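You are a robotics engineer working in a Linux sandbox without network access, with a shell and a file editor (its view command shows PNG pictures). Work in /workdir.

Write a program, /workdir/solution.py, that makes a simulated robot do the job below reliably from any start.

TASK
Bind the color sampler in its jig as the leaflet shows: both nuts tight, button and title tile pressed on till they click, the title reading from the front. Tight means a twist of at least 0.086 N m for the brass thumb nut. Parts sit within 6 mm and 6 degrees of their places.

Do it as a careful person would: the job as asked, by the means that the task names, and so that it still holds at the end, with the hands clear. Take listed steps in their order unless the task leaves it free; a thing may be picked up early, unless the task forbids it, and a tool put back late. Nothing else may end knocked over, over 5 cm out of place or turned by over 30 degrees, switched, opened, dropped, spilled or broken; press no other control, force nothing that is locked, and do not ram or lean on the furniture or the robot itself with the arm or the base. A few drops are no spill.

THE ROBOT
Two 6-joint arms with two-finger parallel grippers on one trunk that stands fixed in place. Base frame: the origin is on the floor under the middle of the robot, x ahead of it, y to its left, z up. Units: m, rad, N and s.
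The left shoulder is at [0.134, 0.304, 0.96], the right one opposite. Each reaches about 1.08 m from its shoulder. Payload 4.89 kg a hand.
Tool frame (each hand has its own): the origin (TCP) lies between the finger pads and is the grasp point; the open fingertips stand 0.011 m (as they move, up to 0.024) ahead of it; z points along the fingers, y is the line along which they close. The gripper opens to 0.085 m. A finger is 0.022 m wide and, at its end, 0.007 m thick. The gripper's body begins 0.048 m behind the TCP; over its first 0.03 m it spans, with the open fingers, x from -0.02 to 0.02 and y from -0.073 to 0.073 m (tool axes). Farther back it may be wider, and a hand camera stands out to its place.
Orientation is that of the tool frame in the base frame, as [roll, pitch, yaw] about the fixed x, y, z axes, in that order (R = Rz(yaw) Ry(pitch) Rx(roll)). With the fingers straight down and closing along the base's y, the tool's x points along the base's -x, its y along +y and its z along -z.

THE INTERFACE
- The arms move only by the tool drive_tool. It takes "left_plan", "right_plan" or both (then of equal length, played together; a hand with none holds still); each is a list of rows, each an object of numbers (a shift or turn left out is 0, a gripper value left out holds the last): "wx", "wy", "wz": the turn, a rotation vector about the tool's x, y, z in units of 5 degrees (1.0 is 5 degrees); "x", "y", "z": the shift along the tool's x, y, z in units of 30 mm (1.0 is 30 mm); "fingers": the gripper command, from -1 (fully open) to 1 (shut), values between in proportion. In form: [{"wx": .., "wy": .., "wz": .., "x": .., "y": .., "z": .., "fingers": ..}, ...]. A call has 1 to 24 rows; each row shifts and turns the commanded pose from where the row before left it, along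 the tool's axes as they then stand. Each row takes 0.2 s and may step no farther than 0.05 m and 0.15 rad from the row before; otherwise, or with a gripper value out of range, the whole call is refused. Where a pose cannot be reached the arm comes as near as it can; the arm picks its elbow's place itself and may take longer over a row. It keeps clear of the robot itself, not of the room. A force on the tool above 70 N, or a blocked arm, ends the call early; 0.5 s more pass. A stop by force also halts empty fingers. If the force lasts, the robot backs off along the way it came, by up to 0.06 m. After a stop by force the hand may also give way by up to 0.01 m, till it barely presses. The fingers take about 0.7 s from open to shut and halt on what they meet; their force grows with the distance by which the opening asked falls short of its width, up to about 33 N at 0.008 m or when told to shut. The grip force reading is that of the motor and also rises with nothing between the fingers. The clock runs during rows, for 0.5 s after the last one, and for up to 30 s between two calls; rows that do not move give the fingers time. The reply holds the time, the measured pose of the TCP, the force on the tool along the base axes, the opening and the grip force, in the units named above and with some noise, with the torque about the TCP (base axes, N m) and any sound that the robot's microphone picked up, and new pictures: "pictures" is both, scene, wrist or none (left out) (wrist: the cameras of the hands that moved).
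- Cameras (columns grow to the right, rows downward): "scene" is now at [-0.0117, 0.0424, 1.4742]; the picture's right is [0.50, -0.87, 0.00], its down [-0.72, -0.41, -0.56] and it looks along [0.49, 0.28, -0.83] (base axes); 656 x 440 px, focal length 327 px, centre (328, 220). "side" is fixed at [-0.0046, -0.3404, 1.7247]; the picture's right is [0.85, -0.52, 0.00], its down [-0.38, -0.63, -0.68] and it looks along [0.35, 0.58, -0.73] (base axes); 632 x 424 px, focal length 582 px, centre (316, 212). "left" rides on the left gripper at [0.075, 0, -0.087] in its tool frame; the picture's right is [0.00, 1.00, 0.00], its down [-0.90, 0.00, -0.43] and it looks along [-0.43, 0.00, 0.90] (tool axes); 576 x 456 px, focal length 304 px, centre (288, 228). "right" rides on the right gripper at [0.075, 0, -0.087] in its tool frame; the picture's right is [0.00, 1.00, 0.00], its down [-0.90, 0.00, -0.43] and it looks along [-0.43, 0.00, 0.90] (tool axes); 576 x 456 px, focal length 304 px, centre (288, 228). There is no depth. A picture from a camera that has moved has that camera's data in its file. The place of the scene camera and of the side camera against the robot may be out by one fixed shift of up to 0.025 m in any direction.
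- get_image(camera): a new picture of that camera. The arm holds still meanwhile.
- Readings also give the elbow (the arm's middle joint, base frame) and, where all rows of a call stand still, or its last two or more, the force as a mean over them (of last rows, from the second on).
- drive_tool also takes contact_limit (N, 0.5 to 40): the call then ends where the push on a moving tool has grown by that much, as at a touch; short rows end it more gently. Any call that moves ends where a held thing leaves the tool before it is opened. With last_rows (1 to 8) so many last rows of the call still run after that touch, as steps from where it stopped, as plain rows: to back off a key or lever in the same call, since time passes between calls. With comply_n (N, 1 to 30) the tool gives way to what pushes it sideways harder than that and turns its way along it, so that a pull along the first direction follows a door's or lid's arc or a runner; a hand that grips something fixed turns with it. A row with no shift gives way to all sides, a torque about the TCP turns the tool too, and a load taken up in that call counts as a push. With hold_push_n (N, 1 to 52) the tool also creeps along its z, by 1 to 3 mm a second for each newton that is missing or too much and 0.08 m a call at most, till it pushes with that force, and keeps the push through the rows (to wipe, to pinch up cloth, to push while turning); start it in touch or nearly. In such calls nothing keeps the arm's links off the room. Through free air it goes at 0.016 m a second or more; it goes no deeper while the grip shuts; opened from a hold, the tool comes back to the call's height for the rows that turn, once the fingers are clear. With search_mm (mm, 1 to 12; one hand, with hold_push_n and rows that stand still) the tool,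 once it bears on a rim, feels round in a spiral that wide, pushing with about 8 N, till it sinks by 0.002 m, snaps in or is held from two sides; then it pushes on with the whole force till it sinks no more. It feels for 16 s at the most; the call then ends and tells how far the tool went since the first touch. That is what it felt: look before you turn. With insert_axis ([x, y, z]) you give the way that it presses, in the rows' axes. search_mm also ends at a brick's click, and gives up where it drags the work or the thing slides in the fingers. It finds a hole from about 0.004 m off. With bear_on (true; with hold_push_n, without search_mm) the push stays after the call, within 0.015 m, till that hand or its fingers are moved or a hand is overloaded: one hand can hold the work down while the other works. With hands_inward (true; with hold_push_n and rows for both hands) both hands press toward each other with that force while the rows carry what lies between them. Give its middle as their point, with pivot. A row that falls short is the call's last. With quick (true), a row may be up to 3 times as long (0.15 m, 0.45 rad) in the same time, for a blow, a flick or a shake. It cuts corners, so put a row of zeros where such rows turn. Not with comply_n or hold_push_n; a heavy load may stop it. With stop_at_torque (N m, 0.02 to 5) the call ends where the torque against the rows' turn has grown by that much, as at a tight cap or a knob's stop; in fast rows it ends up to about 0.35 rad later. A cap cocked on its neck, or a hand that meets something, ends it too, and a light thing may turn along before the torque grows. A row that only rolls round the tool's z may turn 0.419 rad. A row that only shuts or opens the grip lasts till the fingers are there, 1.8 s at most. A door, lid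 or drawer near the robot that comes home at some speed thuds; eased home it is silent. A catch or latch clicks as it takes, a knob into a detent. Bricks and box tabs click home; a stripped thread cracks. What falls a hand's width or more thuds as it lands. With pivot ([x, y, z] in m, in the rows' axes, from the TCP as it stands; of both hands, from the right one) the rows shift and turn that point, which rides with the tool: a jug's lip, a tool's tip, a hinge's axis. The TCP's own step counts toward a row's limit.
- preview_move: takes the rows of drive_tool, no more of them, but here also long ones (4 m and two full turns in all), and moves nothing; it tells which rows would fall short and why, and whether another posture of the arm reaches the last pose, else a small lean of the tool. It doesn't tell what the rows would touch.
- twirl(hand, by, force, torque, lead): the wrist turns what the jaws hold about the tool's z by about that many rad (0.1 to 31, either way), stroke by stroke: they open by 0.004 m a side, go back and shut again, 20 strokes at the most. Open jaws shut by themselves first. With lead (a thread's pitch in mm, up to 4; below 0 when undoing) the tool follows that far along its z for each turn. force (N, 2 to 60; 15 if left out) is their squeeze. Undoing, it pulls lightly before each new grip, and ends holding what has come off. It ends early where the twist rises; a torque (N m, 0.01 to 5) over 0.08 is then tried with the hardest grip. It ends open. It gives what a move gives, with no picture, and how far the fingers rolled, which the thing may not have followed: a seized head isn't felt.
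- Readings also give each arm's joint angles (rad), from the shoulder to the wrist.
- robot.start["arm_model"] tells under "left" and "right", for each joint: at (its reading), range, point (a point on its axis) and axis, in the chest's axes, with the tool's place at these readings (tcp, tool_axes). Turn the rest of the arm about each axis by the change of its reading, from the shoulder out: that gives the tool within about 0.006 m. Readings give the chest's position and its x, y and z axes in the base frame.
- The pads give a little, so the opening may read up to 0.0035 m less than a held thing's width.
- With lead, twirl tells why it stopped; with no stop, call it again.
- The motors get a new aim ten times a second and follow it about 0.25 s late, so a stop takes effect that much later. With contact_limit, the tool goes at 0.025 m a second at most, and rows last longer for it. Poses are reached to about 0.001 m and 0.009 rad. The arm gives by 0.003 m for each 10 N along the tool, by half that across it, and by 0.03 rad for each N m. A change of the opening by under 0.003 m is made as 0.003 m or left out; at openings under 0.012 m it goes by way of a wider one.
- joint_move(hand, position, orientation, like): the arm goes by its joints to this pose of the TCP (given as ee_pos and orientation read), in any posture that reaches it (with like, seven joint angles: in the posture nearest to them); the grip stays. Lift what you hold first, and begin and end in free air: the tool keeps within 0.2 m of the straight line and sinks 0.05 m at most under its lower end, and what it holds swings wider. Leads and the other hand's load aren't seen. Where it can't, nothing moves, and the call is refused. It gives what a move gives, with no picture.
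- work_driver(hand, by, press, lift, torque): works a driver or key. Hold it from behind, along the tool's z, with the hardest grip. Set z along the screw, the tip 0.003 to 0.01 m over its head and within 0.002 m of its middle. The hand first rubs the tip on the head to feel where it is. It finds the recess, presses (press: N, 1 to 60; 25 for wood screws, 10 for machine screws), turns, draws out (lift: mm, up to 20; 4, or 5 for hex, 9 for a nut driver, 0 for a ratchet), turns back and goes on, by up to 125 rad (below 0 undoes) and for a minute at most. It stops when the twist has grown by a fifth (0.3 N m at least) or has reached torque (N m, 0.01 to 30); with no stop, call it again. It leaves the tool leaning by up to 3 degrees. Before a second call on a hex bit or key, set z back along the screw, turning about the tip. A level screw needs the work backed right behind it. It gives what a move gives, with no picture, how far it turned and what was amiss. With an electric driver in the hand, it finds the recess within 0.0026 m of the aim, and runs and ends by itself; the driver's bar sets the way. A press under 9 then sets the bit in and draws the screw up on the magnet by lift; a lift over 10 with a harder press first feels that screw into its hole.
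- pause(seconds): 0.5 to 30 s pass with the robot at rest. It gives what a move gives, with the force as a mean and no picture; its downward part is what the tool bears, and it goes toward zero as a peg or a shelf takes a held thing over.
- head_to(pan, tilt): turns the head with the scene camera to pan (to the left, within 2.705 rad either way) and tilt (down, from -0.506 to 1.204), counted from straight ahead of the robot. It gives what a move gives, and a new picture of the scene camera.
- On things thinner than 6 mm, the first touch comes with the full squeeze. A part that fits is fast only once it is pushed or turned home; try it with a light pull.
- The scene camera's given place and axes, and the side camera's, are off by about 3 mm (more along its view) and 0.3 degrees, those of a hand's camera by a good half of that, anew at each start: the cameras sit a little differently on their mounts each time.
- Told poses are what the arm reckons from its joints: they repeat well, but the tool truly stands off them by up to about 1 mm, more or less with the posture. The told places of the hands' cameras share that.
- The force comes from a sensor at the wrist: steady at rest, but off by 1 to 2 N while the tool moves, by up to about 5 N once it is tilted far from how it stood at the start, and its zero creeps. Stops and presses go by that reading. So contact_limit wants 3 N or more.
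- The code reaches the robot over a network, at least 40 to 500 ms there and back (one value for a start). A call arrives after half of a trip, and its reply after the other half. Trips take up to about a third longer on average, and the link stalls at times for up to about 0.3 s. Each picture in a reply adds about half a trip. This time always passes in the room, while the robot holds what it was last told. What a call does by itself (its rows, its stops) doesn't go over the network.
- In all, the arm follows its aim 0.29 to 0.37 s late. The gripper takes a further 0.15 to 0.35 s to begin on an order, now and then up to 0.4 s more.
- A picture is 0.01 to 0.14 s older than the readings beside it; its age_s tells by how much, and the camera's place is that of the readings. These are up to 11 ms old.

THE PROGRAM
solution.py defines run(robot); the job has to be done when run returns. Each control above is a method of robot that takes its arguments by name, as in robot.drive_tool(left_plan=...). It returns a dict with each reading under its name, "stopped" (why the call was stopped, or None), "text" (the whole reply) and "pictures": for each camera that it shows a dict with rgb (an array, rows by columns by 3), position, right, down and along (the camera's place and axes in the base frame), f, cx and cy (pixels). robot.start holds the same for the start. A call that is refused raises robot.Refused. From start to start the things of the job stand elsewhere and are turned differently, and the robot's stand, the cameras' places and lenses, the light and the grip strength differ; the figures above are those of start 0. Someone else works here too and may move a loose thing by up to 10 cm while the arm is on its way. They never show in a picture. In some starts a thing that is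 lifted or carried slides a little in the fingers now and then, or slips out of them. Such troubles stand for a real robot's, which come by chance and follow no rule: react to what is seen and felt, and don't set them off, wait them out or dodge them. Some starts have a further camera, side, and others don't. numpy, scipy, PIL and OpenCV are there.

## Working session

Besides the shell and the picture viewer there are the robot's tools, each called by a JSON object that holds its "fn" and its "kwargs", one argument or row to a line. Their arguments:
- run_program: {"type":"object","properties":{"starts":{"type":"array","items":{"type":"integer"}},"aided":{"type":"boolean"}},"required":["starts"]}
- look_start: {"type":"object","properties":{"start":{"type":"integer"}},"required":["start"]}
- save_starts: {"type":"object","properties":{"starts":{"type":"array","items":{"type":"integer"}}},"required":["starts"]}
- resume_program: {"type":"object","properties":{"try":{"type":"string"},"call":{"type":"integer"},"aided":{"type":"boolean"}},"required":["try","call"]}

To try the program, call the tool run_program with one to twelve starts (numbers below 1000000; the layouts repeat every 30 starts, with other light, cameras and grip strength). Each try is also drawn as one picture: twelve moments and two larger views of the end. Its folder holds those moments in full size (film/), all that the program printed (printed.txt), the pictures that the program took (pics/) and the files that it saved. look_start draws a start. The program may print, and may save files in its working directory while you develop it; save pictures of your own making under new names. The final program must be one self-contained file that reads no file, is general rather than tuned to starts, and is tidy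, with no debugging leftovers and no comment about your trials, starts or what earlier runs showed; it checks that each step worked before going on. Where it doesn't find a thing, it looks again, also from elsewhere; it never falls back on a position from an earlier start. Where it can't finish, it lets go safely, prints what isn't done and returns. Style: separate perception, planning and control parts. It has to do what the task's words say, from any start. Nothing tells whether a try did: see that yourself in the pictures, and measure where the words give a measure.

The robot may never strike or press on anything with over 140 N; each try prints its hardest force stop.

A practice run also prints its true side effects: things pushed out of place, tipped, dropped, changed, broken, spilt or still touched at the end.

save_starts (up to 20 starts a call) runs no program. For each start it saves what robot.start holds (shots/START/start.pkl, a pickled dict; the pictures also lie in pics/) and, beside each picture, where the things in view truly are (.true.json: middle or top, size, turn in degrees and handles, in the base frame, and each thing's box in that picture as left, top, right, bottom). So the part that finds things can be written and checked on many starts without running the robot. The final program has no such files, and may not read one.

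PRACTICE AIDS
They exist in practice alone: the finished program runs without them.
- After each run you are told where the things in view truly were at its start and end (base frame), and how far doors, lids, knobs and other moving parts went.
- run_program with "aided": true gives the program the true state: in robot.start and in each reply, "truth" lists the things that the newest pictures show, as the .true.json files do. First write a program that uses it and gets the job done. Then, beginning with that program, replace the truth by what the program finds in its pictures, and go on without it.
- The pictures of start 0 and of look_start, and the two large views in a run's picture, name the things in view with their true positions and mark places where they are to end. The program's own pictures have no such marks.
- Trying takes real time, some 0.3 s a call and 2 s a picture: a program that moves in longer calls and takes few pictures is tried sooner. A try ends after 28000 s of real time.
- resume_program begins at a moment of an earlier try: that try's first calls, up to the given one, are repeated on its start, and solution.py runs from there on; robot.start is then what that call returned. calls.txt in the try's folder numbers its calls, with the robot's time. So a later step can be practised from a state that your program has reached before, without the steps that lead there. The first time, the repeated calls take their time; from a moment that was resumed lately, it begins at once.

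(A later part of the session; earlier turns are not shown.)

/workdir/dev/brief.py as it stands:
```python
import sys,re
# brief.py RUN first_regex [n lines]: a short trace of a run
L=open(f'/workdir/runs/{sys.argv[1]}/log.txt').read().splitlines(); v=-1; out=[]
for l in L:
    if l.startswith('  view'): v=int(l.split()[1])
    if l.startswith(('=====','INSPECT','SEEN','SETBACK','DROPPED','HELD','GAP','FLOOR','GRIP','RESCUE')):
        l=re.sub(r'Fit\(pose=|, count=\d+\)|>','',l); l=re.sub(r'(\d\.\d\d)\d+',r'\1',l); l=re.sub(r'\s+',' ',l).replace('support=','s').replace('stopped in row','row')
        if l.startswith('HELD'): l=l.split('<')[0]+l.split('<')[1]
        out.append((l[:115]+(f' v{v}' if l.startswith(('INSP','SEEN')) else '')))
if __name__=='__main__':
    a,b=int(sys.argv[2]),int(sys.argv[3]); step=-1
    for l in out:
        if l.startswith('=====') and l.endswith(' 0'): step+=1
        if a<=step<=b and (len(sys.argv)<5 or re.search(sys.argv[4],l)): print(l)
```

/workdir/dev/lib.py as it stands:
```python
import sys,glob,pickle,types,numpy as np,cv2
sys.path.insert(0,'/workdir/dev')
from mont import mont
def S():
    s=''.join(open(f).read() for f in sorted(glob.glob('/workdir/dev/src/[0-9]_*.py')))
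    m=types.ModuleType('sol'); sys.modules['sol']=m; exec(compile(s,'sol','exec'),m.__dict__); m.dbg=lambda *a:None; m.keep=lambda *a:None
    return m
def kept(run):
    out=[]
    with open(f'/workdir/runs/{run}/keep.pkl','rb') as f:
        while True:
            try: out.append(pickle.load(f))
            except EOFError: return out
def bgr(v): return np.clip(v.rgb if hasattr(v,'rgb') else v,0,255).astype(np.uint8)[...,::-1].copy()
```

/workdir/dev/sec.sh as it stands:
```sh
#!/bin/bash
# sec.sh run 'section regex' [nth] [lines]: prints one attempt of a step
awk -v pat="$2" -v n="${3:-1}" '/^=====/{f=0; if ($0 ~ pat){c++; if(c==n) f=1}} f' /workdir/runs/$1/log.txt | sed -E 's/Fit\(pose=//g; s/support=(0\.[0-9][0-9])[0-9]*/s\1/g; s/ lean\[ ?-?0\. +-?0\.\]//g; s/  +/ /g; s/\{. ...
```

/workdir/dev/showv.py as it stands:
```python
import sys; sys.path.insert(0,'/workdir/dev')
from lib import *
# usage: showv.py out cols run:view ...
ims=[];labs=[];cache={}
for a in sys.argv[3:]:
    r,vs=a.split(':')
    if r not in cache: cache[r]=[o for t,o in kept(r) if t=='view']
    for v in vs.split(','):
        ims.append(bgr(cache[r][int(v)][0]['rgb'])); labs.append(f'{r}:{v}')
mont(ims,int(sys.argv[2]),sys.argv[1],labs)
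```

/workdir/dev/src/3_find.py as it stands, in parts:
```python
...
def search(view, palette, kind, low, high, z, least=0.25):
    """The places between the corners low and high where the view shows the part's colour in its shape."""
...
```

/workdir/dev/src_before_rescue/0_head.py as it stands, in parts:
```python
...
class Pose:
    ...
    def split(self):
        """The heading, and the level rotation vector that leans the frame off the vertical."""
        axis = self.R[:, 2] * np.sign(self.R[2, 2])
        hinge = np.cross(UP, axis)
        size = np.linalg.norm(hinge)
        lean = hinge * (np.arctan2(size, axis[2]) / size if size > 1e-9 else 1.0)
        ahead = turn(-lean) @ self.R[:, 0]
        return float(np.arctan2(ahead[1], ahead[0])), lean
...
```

View /workdir/dev/o.png

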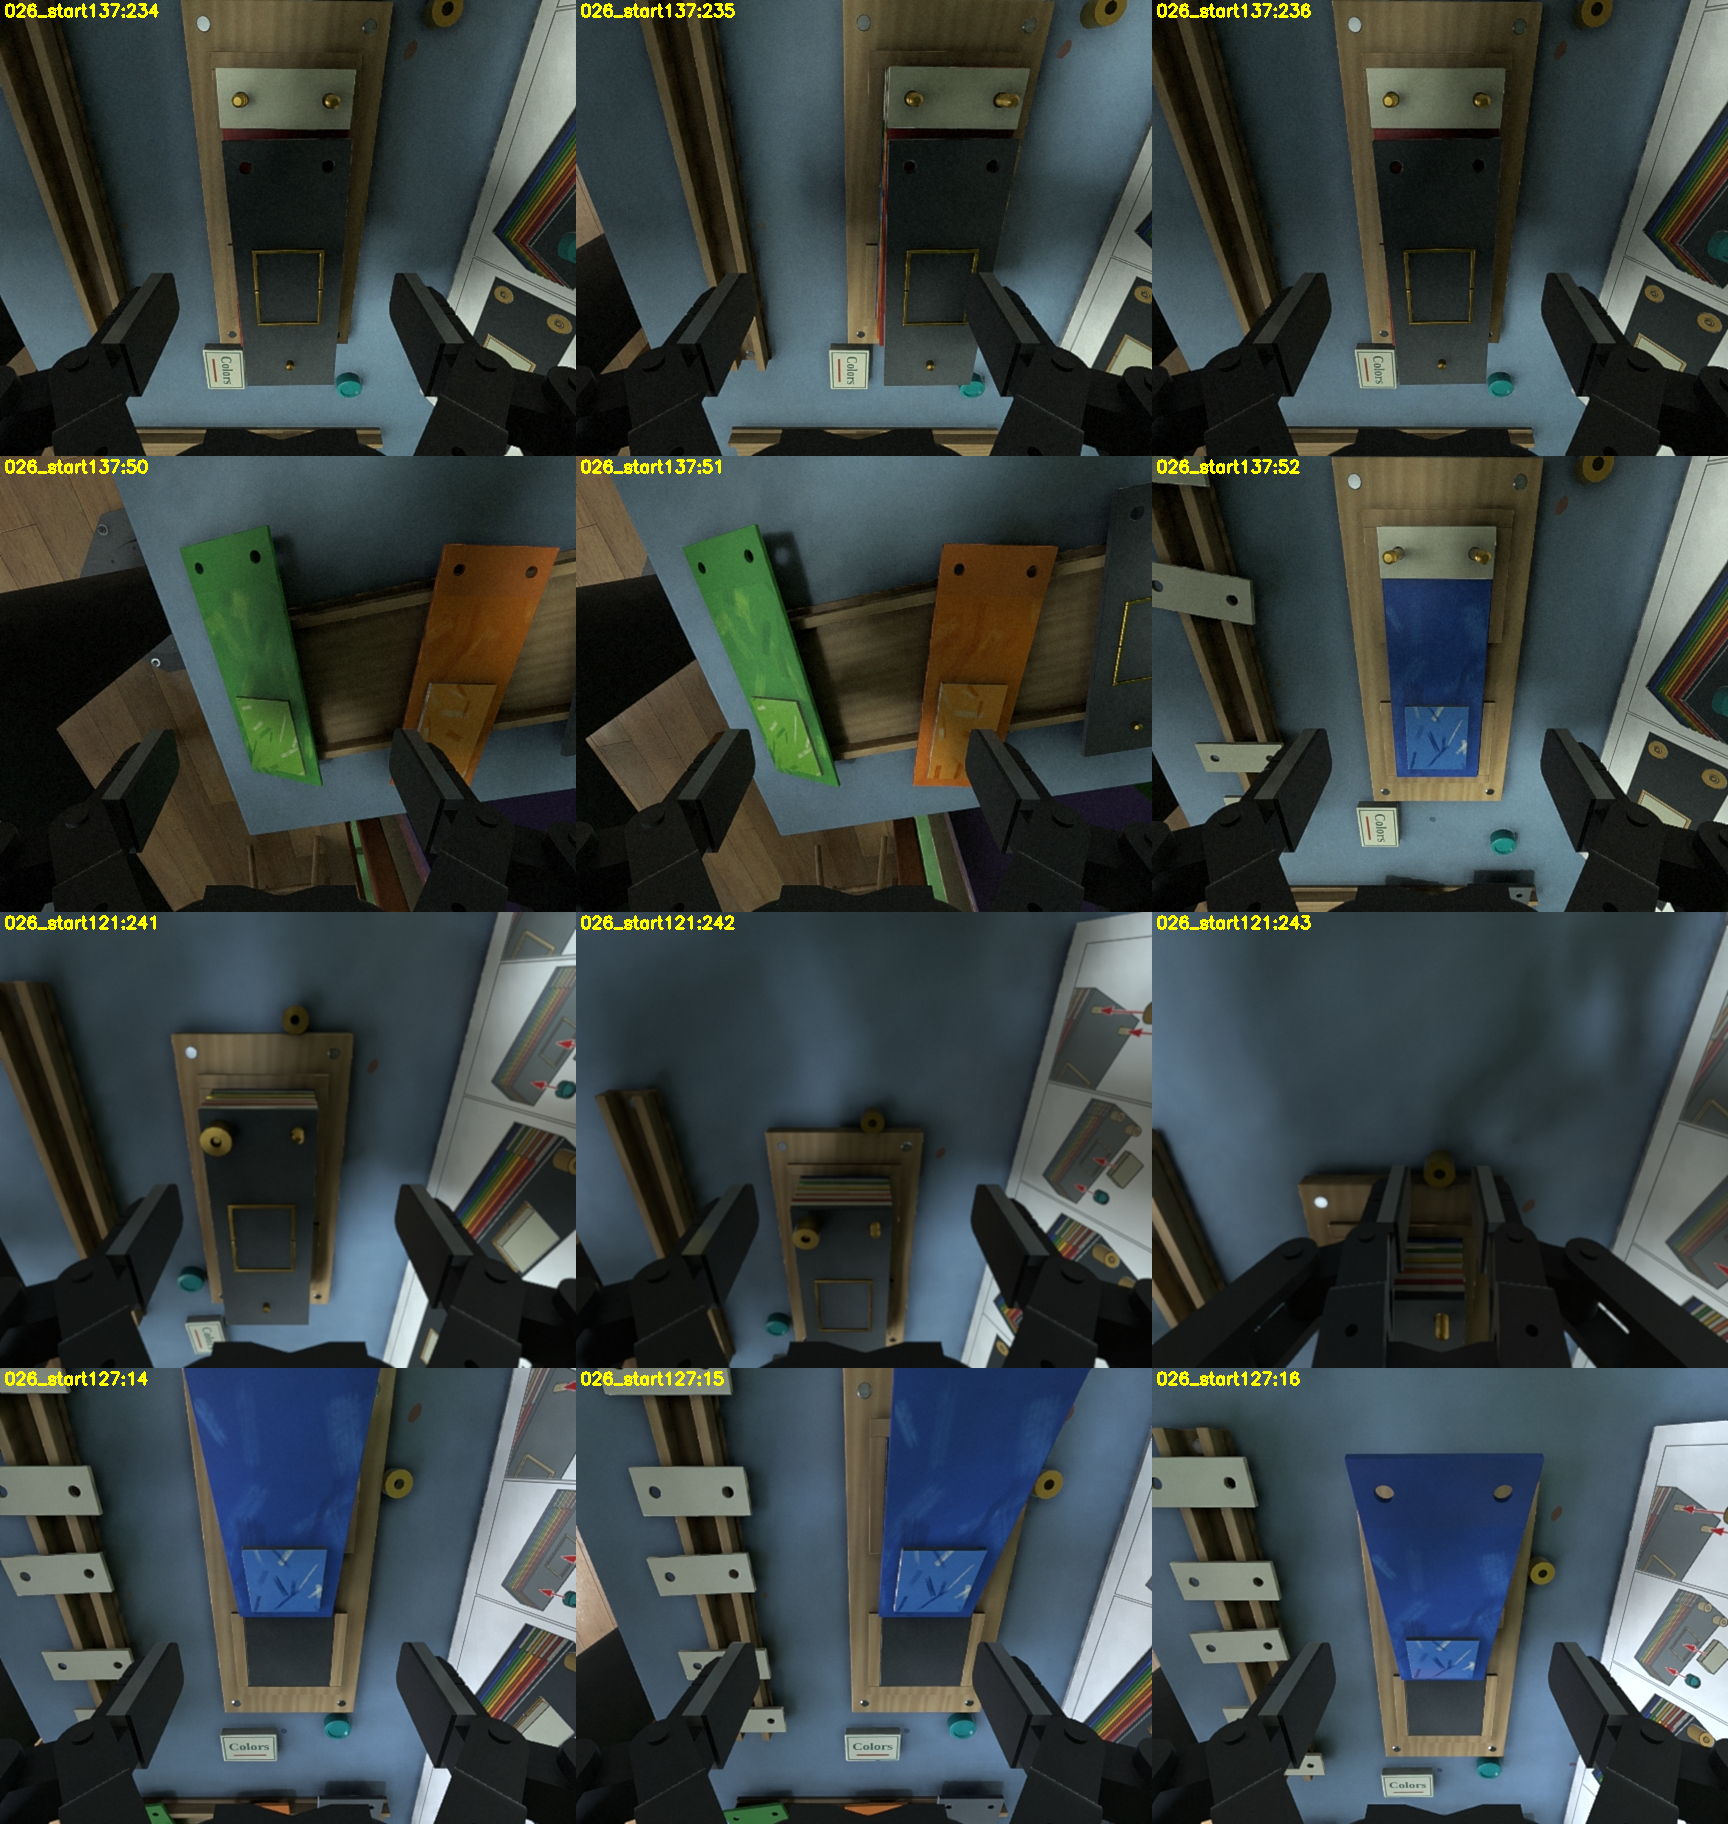

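```bash
cd /workdir && grep -n -A16 'def draw_flat' dev/src_before_rescue/6_job.py | head -40; grep -n -A14 'def slide' dev/src_before_rescue/4_plan.py; python3 - <<'E'
import glob,re
for f in sorted(glob.glob('/workdir/runs/0[12]*/log.txt')):
    L=open(f).read().splitlines(); 
    for i,l in enumerate(L):
        m=re.match(r'INSPECT (\w+) leaf [\d.]+ Fit\(pose=<\[([^\]]*)\] h(\S+) lean\[([^\]]*)\]',l)
        if m and l.endswith('True'):
            p=[float(x) for x in m.group(2).split()]; ln=[float(x) for x in m.group(4).split()]
            if abs(ln[1])>6 and p[0]<345 and (p[1]<150 or p[1]>540):
                nxt=next((x for x in L[i+1:] if x.startswith(('INSPECT','SETBACK','HELD'))),'')
                if nxt.startswith('INSPECT') and not any('drive' in x and 'contact' in x for x in L[i:L.index(nxt,i)]): continue
                nxt=re.sub(r'Fit\(pose=|support.*|\s+',' ',nxt)
                print(f.split('/')[3],m.group(1),[round(x) for x in p],m.group(3),ln,'->',nxt[:95])
E
```

```text
015_start35 yellow [325, 570, 746] 92.41 [-0.26, -6.35] -> HELD <[-0.16 0.15 17.94] h-0.12 lean[-0.85 -0.02]> <[-0.16 0. 17.94] h-0.00 lean[-0.85 -0.02]>
015_start36 green [323, 38, 753] 88.43 [1.71, -26.41] -> SETBACK special the fingers missed the green leaf t 112.4
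018_start65 yellow [322, 577, 755] 92.20 [0.01, -24.56] -> HELD <[ 0.15 -0.89 8.68] h-0.26 lean[-18.84 -0.11]> <[0.15 0. 8.68] h0.00 lean[-18.84 -0.11]>
018_start66 green [324, 43, 755] 89.64 [0.5, -27.95] -> SETBACK stack the green leaf the fingers missed the green leaf t 200.1
018_start77 green [324, -1, 756] 90.13 [0.07, -28.39] -> SETBACK stack the green leaf the fingers missed the green leaf t 207.4
018_start77 green [319, -2, 754] 90.13 [0.07, -23.9] -> SETBACK stack the green leaf the fingers missed the green leaf t 272.6
018_start77 green [316, -2, 753] 90.43 [0.1, -21.18] -> SETBACK stack the green leaf the fingers missed the green leaf t 343.8
018_start77 green [312, -3, 752] 90.48 [0.23, -18.92] -> HELD <[ 0.47 -1.05 11.74] h-0.03 lean[-13.21 0.06]> <[ 0.47 0. 11.74] h0.00 lean[-13.21 0.06]>
018_start77 green [307, -3, 752] 89.83 [0.8, -15.0] -> HELD <[-0.08 2.78 10.89] h-0.41 lean[-9.98 0.15]> <[-0.08 0. 10.89] h0.00 lean[-9.98 0.15]>
019_start65 yellow [322, 577, 755] 92.30 [-0.05, -24.63] -> INSPECT yellow leaf 0.81  <[338.98 578.01 755.74] h90.98 lean[-0.25 0.48]>,  
019_start66 green [323, 43, 755] 89.37 [0.41, -27.91] -> INSPECT green leaf 0.99  <[340.24 42.77 754.84] h89.89 lean[0.07 0.04]>,  
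019_start77 green [325, 0, 757] 89.95 [0.26, -28.72] -> INSPECT green leaf 0.99  <[340.12 -1.53 756.06] h90.52 lean[-0.18 -0.67]>,  
023_start125 yellow [322, 577, 755] 92.10 [-0.05, -24.61] -> INSPECT yellow leaf 0.79  <[337.54 578.37 756.31] h89.07 lean[ 0.32 -0.27]>,  
023_start126 green [325, 42, 756] 89.53 [-0.13, -28.08] -> INSPECT green leaf 1.0  <[343.39 41.73 756.56] h89.76 lean[-0.03 -0.3 ]>,  
023_start137 green [323, 1, 755] 90.06 [-0.15, -28.39] -> INSPECT green leaf 0.99  <[341.37 -0.39 756.03] h90.97 lean[-0.05 0.14]>,  
024_start125 yellow [322, 577, 755] 92.07 [-0.04, -24.59] -> INSPECT yellow leaf 0.79  <[343.48 578.42 755.34] h89.72 lean[-0.37 0.66]>,  
024_start126 green [325, 43, 757] 89.46 [0.02, -28.09] -> INSPECT green leaf 0.98  <[341.67 41.93 756.78] h89.03 lean[-0.07 -0.33]>,  
025_start125 yellow [322, 577, 755] 92.05 [0.01, -24.61] -> INSPECT yellow leaf 0.77  <[331.06 577.88 756.04] h88.54 lean[0.08 0.09]>,  
026_start137 green [323, 1, 756] 89.91 [0.17, -28.45] -> SETBACK stack the green leaf the fingertips met nothing t 387.1
```

```bash
cd /workdir && grep -n -B2 -A22 'overhang' dev/src_before_rescue/*.py | sed 's/^dev.src_before_rescue.//' | head -60; grep -n -B12 -A6 'drag(' dev/src_before_rescue/6_job.py | cut -c1-150; for r in 023_start137 023_start126; do W=150 bash dev/sec.sh $r 'green leaf 0' | grep -A14 -m1 'w 0.0 ' | tail -12; echo; done; W=150 bash dev/sec.sh 025_start125 'yellow leaf 0' | grep -A16 -m1 'w 0.0 ' | tail -14
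```

```text
4_plan.py-161-class Leaning:
4_plan.py-162-    """A plate that leans on a rack: the point where it crosses the rack's edge, the level way onto the rack,
4_plan.py:163:    how far it overhangs that edge, and how far it has to go to lie safely."""
4_plan.py-164-    pivot: np.ndarray
4_plan.py-165-    uphill: np.ndarray
4_plan.py:166:    overhang: float
4_plan.py-167-    way: float
4_plan.py-168-
4_plan.py-169-    @staticmethod
4_plan.py-170-    def of(kind, part):
4_plan.py-171-        roll = roll_of(part)
4_plan.py-172-        side = np.sign(roll)
4_plan.py:173:        overhang = max(0.0, PLATE_WIDTH - RACK_HEIGHT / np.sin(abs(roll)))
4_plan.py-174-        uphill = part.R[:, 1] * [side, side, 0]
4_plan.py-175-        inset = (26 if kind.long else 13) * MM
4_plan.py:176:        return Leaning(part.apply([0, side * (PLATE_WIDTH / 2 - overhang), -PLATE]), uphill / np.linalg.norm(uphill),
4_plan.py:177:                       overhang, PLATE_WIDTH / 2 - overhang + inset)
--
6_job.py-222-            view.hide(part.apply(kind.corners() * 1.1))
6_job.py-223-
6_job.py:224:    def lay_flat(self, kind, part, steep_overhang):
6_job.py-225-        """Brings a leaning plate flat onto its rack and tells about where it then lies.
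6_job.py-226-
6_job.py:227:        Fingers would slip off a steep plate's edges, so that one is tipped by its overhang and drawn on."""
6_job.py-228-        leaning = Leaning.of(kind, part)
6_job.py-229-        shift = leaning.uphill * leaning.way
6_job.py:230:        if leaning.overhang > steep_overhang:
6_job.py:231:            point = leaning.pivot + leaning.uphill * leaning.overhang / 2 + UP * PLATE
6_job.py-232-            self.touch(point, part.heading, part.apply(kind.corners())[:, 2].max() - point[2] + 6 * MM)
6_job.py-233-            self.hand.drag(shift, 4)
6_job.py-234-        else:
6_job.py-235-            self.take(kind, part, self.bench.plate_grip(kind, part))
6_job.py-236-            lifted = self.hand.aim.shifted(UP * (RACK_HEIGHT + 7 * MM))
6_job.py-237-            self.move(lifted, step=8 * MM)
6_job.py-238-            self.ease(lifted.shifted(shift))
6_job.py-239-            self.sink(RACK_HEIGHT + 7 * MM)
6_job.py-240-            self.release()
6_job.py-241-        self.rise()
6_job.py-242-        return Pose.level(part.p + shift, part.heading).at_height(self.bench.table_z + RACK_HEIGHT + PLATE)
6_job.py-243-
6_job.py-244-    def small_grip(self, kind, part, view):
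6_job.py-245-        """The most upright grip on a small part that the arm can reach."""
6_job.py-246-        obstacles = self.bench.ground_obstacles(view, self.palette)
6_job.py-247-        for pitch in (0.0, 0.15, 0.3):
6_job.py-248-            grip = self.bench.small_grip(kind, part, obstacles, pitch)
6_job.py-249-            if self.hand.reaches(grip.pose.shifted(np.array([-3, 0, -3]) * MM)):
6_job.py-250-                return grip
6_job.py-251-        raise Setback(f'the {kind.name} is out of reach')
6_job.py-252-
6_job.py-253-    def pick(self, kind):
6_job.py-254-        part, view = self.locate(kind)
6_job.py:255:        for steep_overhang in (15 * MM, 21 * MM, 10 * MM):
6_job.py-256-            if leans(part):
6_job.py:257:                expected = self.lay_flat(kind, part, steep_overhang)
6_job.py-258-                part, view = self.inspect(kind, expected) or self.inspect(kind, part) or self.locate(kind)
6_job.py-259-        if leans(part):
6_job.py-260-            raise Setback(f'the {kind.name} could not be laid flat')
6_job.py-261-        self.take(kind, part, self.bench.plate_grip(kind, part) if kind.plate else self.small_grip(kind, part, view))
6_job.py-262-        self.rise()
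6_job.py-263-
221-        for view in self.overviews:
222-            view.hide(part.apply(kind.corners() * 1.1))
223-
224-    def lay_flat(self, kind, part, steep_overhang):
225-        """Brings a leaning plate flat onto its rack and tells about where it then lies.
226-
227-        Fingers would slip off a steep plate's edges, so that one is tipped by its overhang and drawn on."""
228-        leaning = Leaning.of(kind, part)
229-        shift = leaning.uphill * leaning.way
230-        if leaning.overhang > steep_overhang:
231-            point = leaning.pivot + leaning.uphill * leaning.overhang / 2 + UP * PLATE
232-            self.touch(point, part.heading, part.apply(kind.corners())[:, 2].max() - point[2] + 6 * MM)
233:            self.hand.drag(shift, 4)
234-        else:
235-            self.take(kind, part, self.bench.plate_grip(kind, part))
236-            lifted = self.hand.aim.shifted(UP * (RACK_HEIGHT + 7 * MM))
237-            self.move(lifted, step=8 * MM)
238-            self.ease(lifted.shifted(shift))
239-            self.sink(RACK_HEIGHT + 7 * MM)
 drive n13 <[338.57 0.68 800.04] h90.06> {c8}
 t179.9 <[338.36 0.5 800.35] h90.24 lean[-0.11 -0.09]> F [0.0, -0.1, -0.2] [0.01, -0.01, 0.0] w 0.0 22.5 
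 drive n17 <[338.36 0.5 775.4 ] h90.06> {c3}
 t183.6 <[338.86 0.1 780.95] h90.07 lean[-0.11 -0.09]> F [-0.3, -0.2, 0.7] [0.02, -0.04, -0.01] w 0.0 19.3 row 15 (left hand): touch
 drive n11 <[364.26 0.15 780.95] h90.06> {'hold_push_n': 4}
 t186.6 <[363.46 -0.2 780.85] h90.07 lean[-0.11 -0.03]> F [-2.8, 0.0, 5.0] [-0.02, 0.0, -0.01] w 0.0 18.8 
 drive n8 <[363.46 -0.2 836.66] h90.06> 
 t189.1 <[363.76 0.2 835.15] h90.18 lean[-0.11 -0.09]> F [0.1, -0.1, -0.8] [0.01, 0.02, -0.01] w 0.0 22.4 
 drive n5 <[348.27 0.71 836.66] h90.06> 
 t191.0 <[348.96 1.1 837.15] h90.18 lean[-0.11 -0.09]> F [0.6, 0.0, -0.4] [-0.01, 0.08, -0.01] w 0.0 22.2 
 drive n5 <[348.96 1.1 837.15] h90.06> 
 t193.8 <[348.96 1.1 837.05] h90.13 lean[-0.11 -0.15]> F [0.5, -0.1, -0.6] [0.0, 0.08, 0.0] w 0.0852 0.0 

 drive n13 <[340.51 42.17 800.7 ] h89.53> {c8}
 t189.1 <[340.78 43.3 800.46] h89.32 lean[-0.29 0.09]> F [-1.0, -1.0, 0.6] [0.15, -0.16, 0.0] w 0.0 25.3 
 drive n17 <[340.78 43.3 775.87] h89.53> {c3}
 t192.9 <[340.68 42.9 781.46] h89.32 lean[-0.29 0.09]> F [0.4, -1.2, 1.0] [0.17, 0.02, 0.01] w 0.0 22.5 row 16 (left hand): touch
 drive n11 <[366.36 42.68 781.46] h89.53> {'hold_push_n': 4}
 t195.8 <[365.88 42.8 781.36] h89.32 lean[-0.23 0.21]> F [-2.2, -0.5, 4.3] [0.07, -0.06, 0.01] w 0.0 22.4 
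 drive n8 <[365.88 42.8 837.28] h89.53> 
 t198.2 <[365.78 43. 836.06] h89.32 lean[-0.29 0.09]> F [-0.9, -0.6, 0.0] [0.12, -0.15, -0.02] w 0.0 24.3 
 drive n5 <[350.4 42.08 837.28] h89.53> 
 t199.9 <[350.98 41.6 837.16] h89.32 lean[-0.29 0.09]> F [-0.5, -0.7, 0.4] [0.13, -0.08, 0.0] w 0.0 24.8 
 drive n5 <[350.98 41.6 837.16] h89.53> 
 t202.4 <[350.98 41.6 837.16] h89.32 lean[-0.29 0.09]> F [-0.5, -0.5, 0.0] [0.1, -0.09, -0.01] w 0.0853 0.1 

 drive n13 <[339.02 577.59 799.31] h92.05> {c8}
 t622.4 <[338.79 577.31 799.57] h91.79 lean[ 0. -0.09]> F [0.1, -0.6, -0.1] [0.08, 0.03, 0.01] w 0.0 20.4 
 drive n16 <[338.79 577.31 777.03] h92.05> {c3}
 t625.9 <[339.39 577.71 783.27] h91.79 lean[ 0. -0.09]> F [0.2, -0.4, 0.5] [0.01, 0.02, 0.02] w 0.0 20.3 row 15 (left hand): touch
 drive n12 <[368.8 578.77 783.27] h92.05> {'hold_push_n': 4}
 t629.0 <[369.09 578.31 779.37] h91.79 lean[ 0. -0.09]> F [-0.1, -0.8, -0.1] [0.11, -0.01, 0.01] w 0.0 20.6 
 drive n8 <[369.09 578.31 836.68] h92.05> 
 t631.2 <[368.99 578.01 836.47] h91.79 lean[ 0. -0.09]> F [0.1, -0.3, -0.3] [0.03, 0.03, 0.01] w 0.0 20.5 
 drive n5 <[351.29 578.06 836.68] h92.05> 
 t632.9 <[351.09 578.41 836.67] h91.79 lean[ 0. -0.09]> F [0.3, -0.5, 0.1] [0.05, 0.06, 0.0] w 0.0 20.4 
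 drive n5 <[351.09 578.41 836.67] h92.05> 
 t635.6 <[351.09 578.51 836.67] h91.79 lean[ 0. -0.09]> F [0.5, -0.6, -0.3] [0.07, 0.09, 0.01] w 0.0848 0.1 
 view 95
 drive n6 <[391.27 579.5 836.68] h92.05> 
```

```bash
cd /workdir && W=150 bash dev/sec.sh 026_start137 'green leaf 1' | grep -A14 HOVER | head -16;  W=150 bash dev/sec.sh 026_start137 'green leaf 2' | grep -A12 HOVER | head -13; python3 dev/brief.py 026_start120 3 3 'INSP|GRIP|SETB|DROP|HELD' | head -44
```

```text
HOVER <[290.36 -26.76 741.9 ] h93.08>, s0.99, count=135) [ 0.022 -0.378 -0. ]
 miss [-0.3158 -0.6713 -0. ]
 drive n7 <[286.76 41.8 758.16] h93.30> {c4}
 t440.4 <[286.86 41.6 761.45] h93.51 lean[-0.17 -0.1 ]> F [-0.3, 0.1, 0.4] [-0.03, -0.04, 0.03] w 0.066 0.1 row 7 (left hand): touch
 drive n4 <[286.86 41.6 762.61] h93.30> 
 t442.0 <[286.96 41.3 762.35] h93.51 lean[-0.17 0.02]> F [0.0, 0.1, -0.1] [-0.03, -0.01, 0.01] w 0.066 0.0 
 drive n5 <[286.96 41.3 762.35] h93.30> 
 t443.9 <[286.96 41.3 762.35] h93.51 lean[-0.17 0.02]> F [0.1, 0.2, -0.2] [-0.05, 0.01, 0.02] w 0.062 0.0 
 drive n6 <[286.96 41.3 758.16] h93.30> {c4}
 t445.6 <[286.26 41.5 760.85] h93.39 lean[-0.17 0.02]> F [-0.8, 0.2, -0.4] [-0.02, 0.03, 0.01] w 0.0616 0.1 row 6 (left hand): touch
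 drive n5 <[286.26 41.5 760.85] h93.30> 
 t447.9 <[286.16 40.9 766.75] h93.51 lean[-0.29 0.02]> F [-0.3, 0.1, 1.0] [0.01, -0.06, 0.01] w 0.0 19.3 row 1 (left hand): the held thing left the to
 drive n5 <[286.16 40.9 766.75] h93.30> 
 t450.8 <[286.16 40.9 766.55] h93.51 lean[-0.29 0.02]> F [-0.4, -0.1, -0.5] [0.01, -0.08, 0.03] w 0.0664 0.1 
SETBACK stack the green leaf the fingers missed the green leaf t 450.8
HOVER <[289.94 -27.64 741.73] h91.95>, s0.96, count=157) [ 0.2331 -0.7311 -0. ]
 miss [-0.1344 -0.1762 -0. ]
 drive n9 <[288.16 23.5 758.16] h92.15> {c4}
 t515.2 <[287.66 23.4 770.85] h92.48 lean[-0.26 -0.62]> F [-1.1, 0.6, 1.4] [0.0, -0.09, 0.04] w 0.0664 0.6 row 3 (left hand): touch
 drive n4 <[287.66 23.4 772.01] h92.15> 
 t516.9 <[287.96 23.5 771.15] h92.53 lean[-0.38 -0.4 ]> F [-0.2, 0.1, 0.0] [-0.01, -0.08, 0.02] w 0.0664 0.2 
 drive n5 <[287.96 23.5 771.15] h92.15> 
 t519.1 <[287.66 23.6 771.25] h92.48 lean[-0.23 0.08]> F [-1.4, -1.1, -0.1] [0.02, -0.01, 0.0] w 0.062 0.0 
 drive n17 <[287.66 23.6 758.16] h92.15> {c4}
 t521.8 <[287.46 23.9 766.55] h92.48 lean[-0.23 0.01]> F [-1.9, -0.1, 1.3] [-0.02, -0.11, 0.01] w 0.0624 0.2 row 10 (left hand): touch
 drive n5 <[287.46 23.9 766.55] h92.15> 
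 t524.5 <[287.46 24. 766.75] h92.48 lean[-0.16 -0.21]> F [-0.2, -0.6, 1.4] [-0.03, -0.04, 0.01] w 0.0 19.2 
 drive n5 <[287.46 24. 766.75] h92.15> 
INSPECT green leaf 0.99 <[365.77 98.36 755.74] h82.11 lean[-0.02 0.17], s0.93 True v55
HELD [-0.2 0.1 14.16] h-0.29 lean[0.03 0.29] 
DROPPED green leaf <[427.53 231.94 836.75] h86.05 lean[-0.14 -0.02]
SETBACK stack the green leaf the green leaf slipped out of the fingers t 420.9
INSPECT green leaf 0.89 <[413.34 213.03 751.75] h84.56 lean[ -1.55 -19.27], s0.92 True v63
GRIP [(9.7, [0, -3], 57), (6.9, [-34, -3], 57), (7.3, [-51, -3], 57)]
INSPECT green leaf 0.74 <[412.83 212.64 751.18] h84.09 lean[ -1.82 -18.67], s0.90 True v65
INSPECT green leaf 0.85 <[412.57 212.64 750.92] h84.19 lean[ -2. -18.78], s0.95 True v67
GRIP [(9.7, [0, -3], 57), (7.0, [-34, -3], 57), (7.4, [-51, -3], 57)]
INSPECT green leaf 0.74 <[412.41 212.42 751.33] h83.66 lean[ -1.75 -18.63], s0.90 True v69
INSPECT green leaf 0.85 <[412.29 212.66 750.95] h83.85 lean[ -2.08 -18.48], s0.93 True v71
GRIP [(9.7, [0, -3], 57), (6.9, [-34, -3], 57), (7.2, [-51, -3], 57)]
INSPECT green leaf 0.75 <[412.08 212.51 751.41] h83.31 lean[ -1.63 -18.17], s0.86 True v73
INSPECT green leaf 0.84 <[412.12 212.55 751.19] h83.45 lean[ -1.82 -18.37], s0.92 True v75
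GRIP [(9.5, [0, -3], 57), (6.8, [-34, -3], 57), (7.3, [-51, -3], 57)]
INSPECT green leaf 0.75 <[412.16 212.27 750.95] h83.15 lean[ -1.93 -18.3 ], s0.92 True v77
INSPECT green leaf 0.84 <[412.01 212.33 750.46] h83.37 lean[ -2.29 -18.17], s0.93 True v79
GRIP [(9.8, [0, -3], 57), (7.0, [-34, -3], 57), (7.5, [-51, -3], 57)]
SETBACK stack the green leaf the green leaf could not be laid flat t 590.0
INSPECT green leaf 0.84 <[412.09 212.52 750.59] h83.24 lean[ -2.18 -18.35], s0.94 True v85
GRIP [(9.9, [0, -3], 57), (7.1, [-34, -3], 57), (7.6, [-51, -3], 57)]
INSPECT green leaf 0.75 <[412.07 212.32 750.89] h83.03 lean[ -2.08 -17.96], s0.91 True v87
INSPECT green leaf 0.83 <[411.91 212.34 750.94] h82.99 lean[ -1.99 -18.02], s0.92 True v89
GRIP [(9.5, [0, -3], 57), (6.9, [-34, -3], 57), (7.3, [-51, -3], 57)]
SETBACK stack the green leaf the fingers missed the green leaf t 670.0
INSPECT green leaf 0.82 <[411.22 212.5 750.57] h82.33 lean[ -2.27 -17.53], s0.91 True v96
GRIP [(9.3, [0, -3], 57), (7.4, [-17, -3], 57), (7.4, [-51, -3], 57)]
INSPECT green leaf 0.76 <[411.3 212.52 750.3 ] h82.14 lean[ -2.31 -17.29], s0.92 True v98
INSPECT green leaf 0.81 <[411.01 212.64 749.96] h82.22 lean[ -2.5 -17.49], s0.93 True v100
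GRIP [(9.9, [0, -3], 57), (7.6, [-51, -3], 57), (7.8, [-17, -3], 57)]
INSPECT green leaf 0.76 <[411.16 212.9 750.43] h82.00 lean[ -2.19 -17.06], s0.92 True v102
INSPECT green leaf 0.82 <[411.06 212.93 750.32] h82.12 lean[ -2.46 -17.21], s0.91 True v104
GRIP [(9.7, [0, -3], 57), (7.2, [-51, -3], 57), (7.4, [-17, -3], 57)]
INSPECT green leaf 0.97 <[410.86 214.49 747.68] h82.25 lean[ -1.45 -11.85], s0.86 True v106
INSPECT green leaf 0.94 <[410.79 214.44 747.19] h82.31 lean[ -1.7 -11.59], s0.91 True v108
GRIP [(9.2, [0, -2], 57), (6.3, [-51, -2], 57), (7.0, [-17, -2], 57)]
HELD [50.7 0.06 15.21] h0.04 lean[-6.18 0.16] 
INSPECT green leaf 0.99 <[458.79 635.29 756.02] h94.66 lean[ 0.2 -0.09], s0.96 True v111
SETBACK stack the green leaf the green leaf could not be laid flat t 843.2
INSPECT green leaf 0.99 <[458.79 635.44 755.46] h94.71 lean[-0.02 -0.31], s0.96 True v117
HELD [ 0.05 0.24 13.76] h-0.08 lean[ 0.09 -0.11] 
```

```bash
cd /workdir && python3 - <<'E'
import glob,re
for f in sorted(glob.glob('/workdir/runs/026*/log.txt')):
    L=open(f).read().splitlines(); last=None; pend=None; n=0
    for i,l in enumerate(L):
        m=re.match(r'INSPECT (\w+ \w+) [\d.]+ Fit\(pose=(<[^>]*>)',l)
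        if m and l.endswith('True'):
            if pend: print(f.split('/')[3][-3:],re.sub(r'\s+',' ',f'{last} | {pend} -> {m.group(2)}')); pend=None
            last=m.group(2)
        if "'hold_push_n': 4" in l:
            a=re.search(r'<\[([^\]]*)\].*F (\[[^\]]*\])',L[i+1]); b=re.search(r'<\[([^\]]*)\]',L[i-1])
            pend=(pend or 'from '+b.group(1))+f' to {a.group(1)} F{a.group(2)}'
E
python3 dev/showv.py dev/o.png 3 026_start120:62,63,65
```

```text
120 <[413.34 213.03 751.75] h84.56 lean[ -1.55 -19.27]> | from 411.74 188.4 781.93 to 397.74 169.3 779.13 F[-0.1, 1.0, 1.1] -> <[412.83 212.64 751.18] h84.09 lean[ -1.82 -18.67]>
120 <[412.57 212.64 750.92] h84.19 lean[ -2. -18.78]> | from 410.74 187.4 782.03 to 397.34 169. 779.03 F[0.3, 1.2, 1.4] -> <[412.41 212.42 751.33] h83.66 lean[ -1.75 -18.63]>
120 <[412.29 212.66 750.95] h83.85 lean[ -2.08 -18.48]> | from 409.94 187.6 782.03 to 396.14 169. 778.73 F[0.4, 1.3, 1.5] -> <[412.08 212.51 751.41] h83.31 lean[ -1.63 -18.17]>
120 <[412.12 212.55 751.19] h83.45 lean[ -1.82 -18.37]> | from 409.24 188. 782.13 to 396.54 169.3 778.63 F[-0.6, 1.5, 1.4] -> <[412.16 212.27 750.95] h83.15 lean[ -1.93 -18.3 ]>
120 <[412.09 212.52 750.59] h83.24 lean[ -2.18 -18.35]> | from 409.74 188.7 782.13 to 395.94 169.6 778.53 F[0.7, 1.3, 1.3] -> <[412.07 212.32 750.89] h83.03 lean[ -2.08 -17.96]>
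120 <[411.22 212.5 750.57] h82.33 lean[ -2.27 -17.53]> | from 408.04 187.7 781.53 to 395.24 169.9 778.63 F[0.5, 1.3, 1.7] -> <[411.3 212.52 750.3 ] h82.14 lean[ -2.31 -17.29]>
120 <[411.01 212.64 749.96] h82.22 lean[ -2.5 -17.49]> | from 407.84 188.1 780.53 to 395.14 170.2 778.13 F[0.7, 1.2, 1.7] -> <[411.16 212.9 750.43] h82.00 lean[ -2.19 -17.06]>
120 <[411.06 212.93 750.32] h82.12 lean[ -2.46 -17.21]> | from 407.64 188.6 780.23 to 395.64 170.8 774.83 F[0.7, 1.5, 2.3] -> <[410.86 214.49 747.68] h82.25 lean[ -1.45 -11.85]>
121 <[466.2 268.7 759.93] h89.78 lean[ 0.01 -18.51]> | from 466. 244.43 788.7 to 454.2 188.93 776.4 F[-0.4, 0.6, 0.2] to 454.3 186.73 775.3 F[-0.4, 0.7, 0.5] -> <[469.09 257.3 760.03] h88.44 lean[ 0.28 -17.07]>
127 <[410.99 215.12 746.66] h90.36 lean[ 0.27 -8.8 ]> | from 410.74 189.75 776.15 to 405.04 170.25 775.35 F[0.6, 1.2, 3.1] -> <[410.27 204.31 746.48] h89.82 lean[-0.15 -8.76]>
127 <[410.27 204.31 746.48] h89.82 lean[-0.15 -8.76]> | from 410.24 177.75 776.15 to 403.54 159.05 775.05 F[0.5, 0.9, 4.2] -> <[409.09 192.36 746.89] h88.98 lean[ 0.12 -8.42]>
127 <[409.12 192.54 746.87] h89.03 lean[ 0.3 -8.99]> | from 408.64 166.35 776.15 to 402.34 147.05 775.35 F[1.0, 1.5, 2.6] -> <[407.76 180.86 746.59] h88.03 lean[-0.14 -8.91]>
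137 <[431.23 337.94 752.95] h81.01 lean[ -3.3 -22.03]> | from 435.36 362.2 781.95 to 418.76 397. 772.95 F[0.4, -1.5, 2.0] -> <[422.47 352.97 748.53] h80.51 lean[ 0.13 -9.02]>
```

View /workdir/dev/o.png

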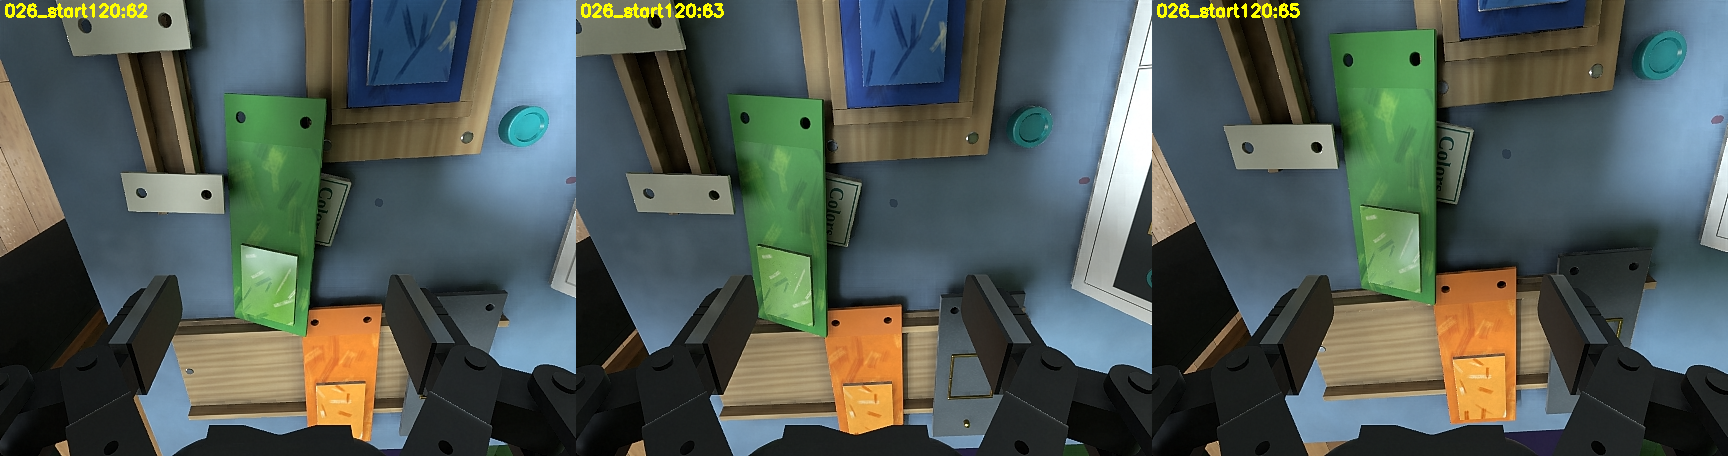

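```bash
cd /workdir && python3 - <<'E'
import glob,re
for f in sorted(glob.glob('/workdir/runs/0*/log.txt')):
    L=open(f).read().splitlines(); held=None; th=None; t=0; drop=False; drv=None
    for i,l in enumerate(L):
        m=re.match(r'\s+t([\d.]+) <\[([^\]]*)\]',l)
        if m: t=float(m.group(1)); p=[round(float(x)) for x in m.group(2).split()]
        if l.startswith('  drive'): drv=l
        if l.startswith('HELD'): held=p; th=t; drop=False; n=0
        if l.startswith('DROPPED'): drop=True
        if l.startswith('SETBACK') and 'slipped' in l and not drop:
            nxt=next((x for x in L[i+1:] if x.startswith(('INSPECT','SEEN')) and ' True' in x),'')
            print(f.split('/')[3],re.search(r'the (\w+ ?\w*) slipped',l).group(1)[-12:],'from',held,'at',p,'dt',round(t-th,1),re.search(r'n\d+',drv).group(0),re.findall(r'row \d+',L[i-1])[:1],'->',re.sub(r'\s+',' ',''.join(re.findall(r'<[^>]*>',nxt))))
E
```

```text
018_start70 yellow leaf from [352, 604, 770] at [490, 317, 808] dt 16.3 n23 ['row 8'] -> <[488.34 316.14 766.27] h89.75 lean[-0.25 -1.98]>
018_start74 nut from [453, 458, 768] at [453, 458, 836] dt 1.8 n9 ['row 7'] -> <[454.02 457.01 750.63] h90.00 lean[0. 0.]>
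018_start77 green leaf from [311, -3, 764] at [316, -4, 783] dt 1.5 n11 ['row 4'] -> <[306.8 -3.18 752.25] h89.83 lean[ 0.8 -15. ]>
018_start83 button from [525, 173, 768] at [491, 254, 821] dt 7.5 n6 ['row 5'] -> <[490.3 313.87 785.73] h90.27 lean[-0.33 0.73]>
020_start112 orange leaf from [443, 22, 770] at [480, 247, 837] dt 5.3 n16 ['row 11'] -> <[480.97 206.14 764.87] h90.08 lean[12.67 -3.98]>
020_start92 title tile from [471, 152, 768] at [490, 314, 838] dt 5.5 n11 ['row 11'] -> <[489.52 313.88 785.68] h90.52 lean[-0.16 0.38]>
020_start98 green leaf from [346, 42, 771] at [489, 314, 817] dt 13.3 n7 ['row 7'] -> <[493.88 314.4 779.84] h90.72 lean[14.87 0.33]>
020_start99 orange leaf from [465, 78, 770] at [491, 365, 837] dt 6.7 n16 ['row 16'] -> <[498.15 366.1 785.24] h88.07 lean[ 9.81 -0.09]>
022_start116 front cover from [544, 31, 769] at [493, 305, 836] dt 6.0 n17 ['row 14'] -> <[493.85 258.67 784.73] h88.40 lean[-0.1 -0.17]>
022_start116 nut from [558, 505, 767] at [518, 420, 836] dt 5.9 n22 ['row 14'] -> <[524.59 437.6 750.09] h90.00 lean[0. 0.]>
023_start117 yellow leaf from [364, 541, 771] at [405, 451, 837] dt 4.9 n17 ['row 6'] -> <[373.4 492.88 756.54] h-84.89 lean[ 8. -0.05]>
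023_start117 front cover from [545, -22, 770] at [509, 163, 837] dt 5.8 n17 ['row 10'] -> <[514.32 127.81 765.39] h88.84 lean[16.42 -0.05]>
023_start134 orange leaf from [447, 18, 770] at [473, 196, 837] dt 4.9 n16 ['row 9'] -> <[480.36 153.19 757.72] h87.00 lean[ 1.15 -0.37]>
026_start119 title tile from [461, 185, 776] at [489, 314, 826] dt 28.5 n4 ['row 4'] -> <[490.55 314.03 785.69] h90.18 lean[-0.34 0.5 ]>
026_start127 green leaf from [406, 164, 763] at [485, 591, 784] dt 14.4 n24 ['row 11'] -> <[490.31 315.2 754.79] h90.97 lean[-0.42 -0.58]>
```

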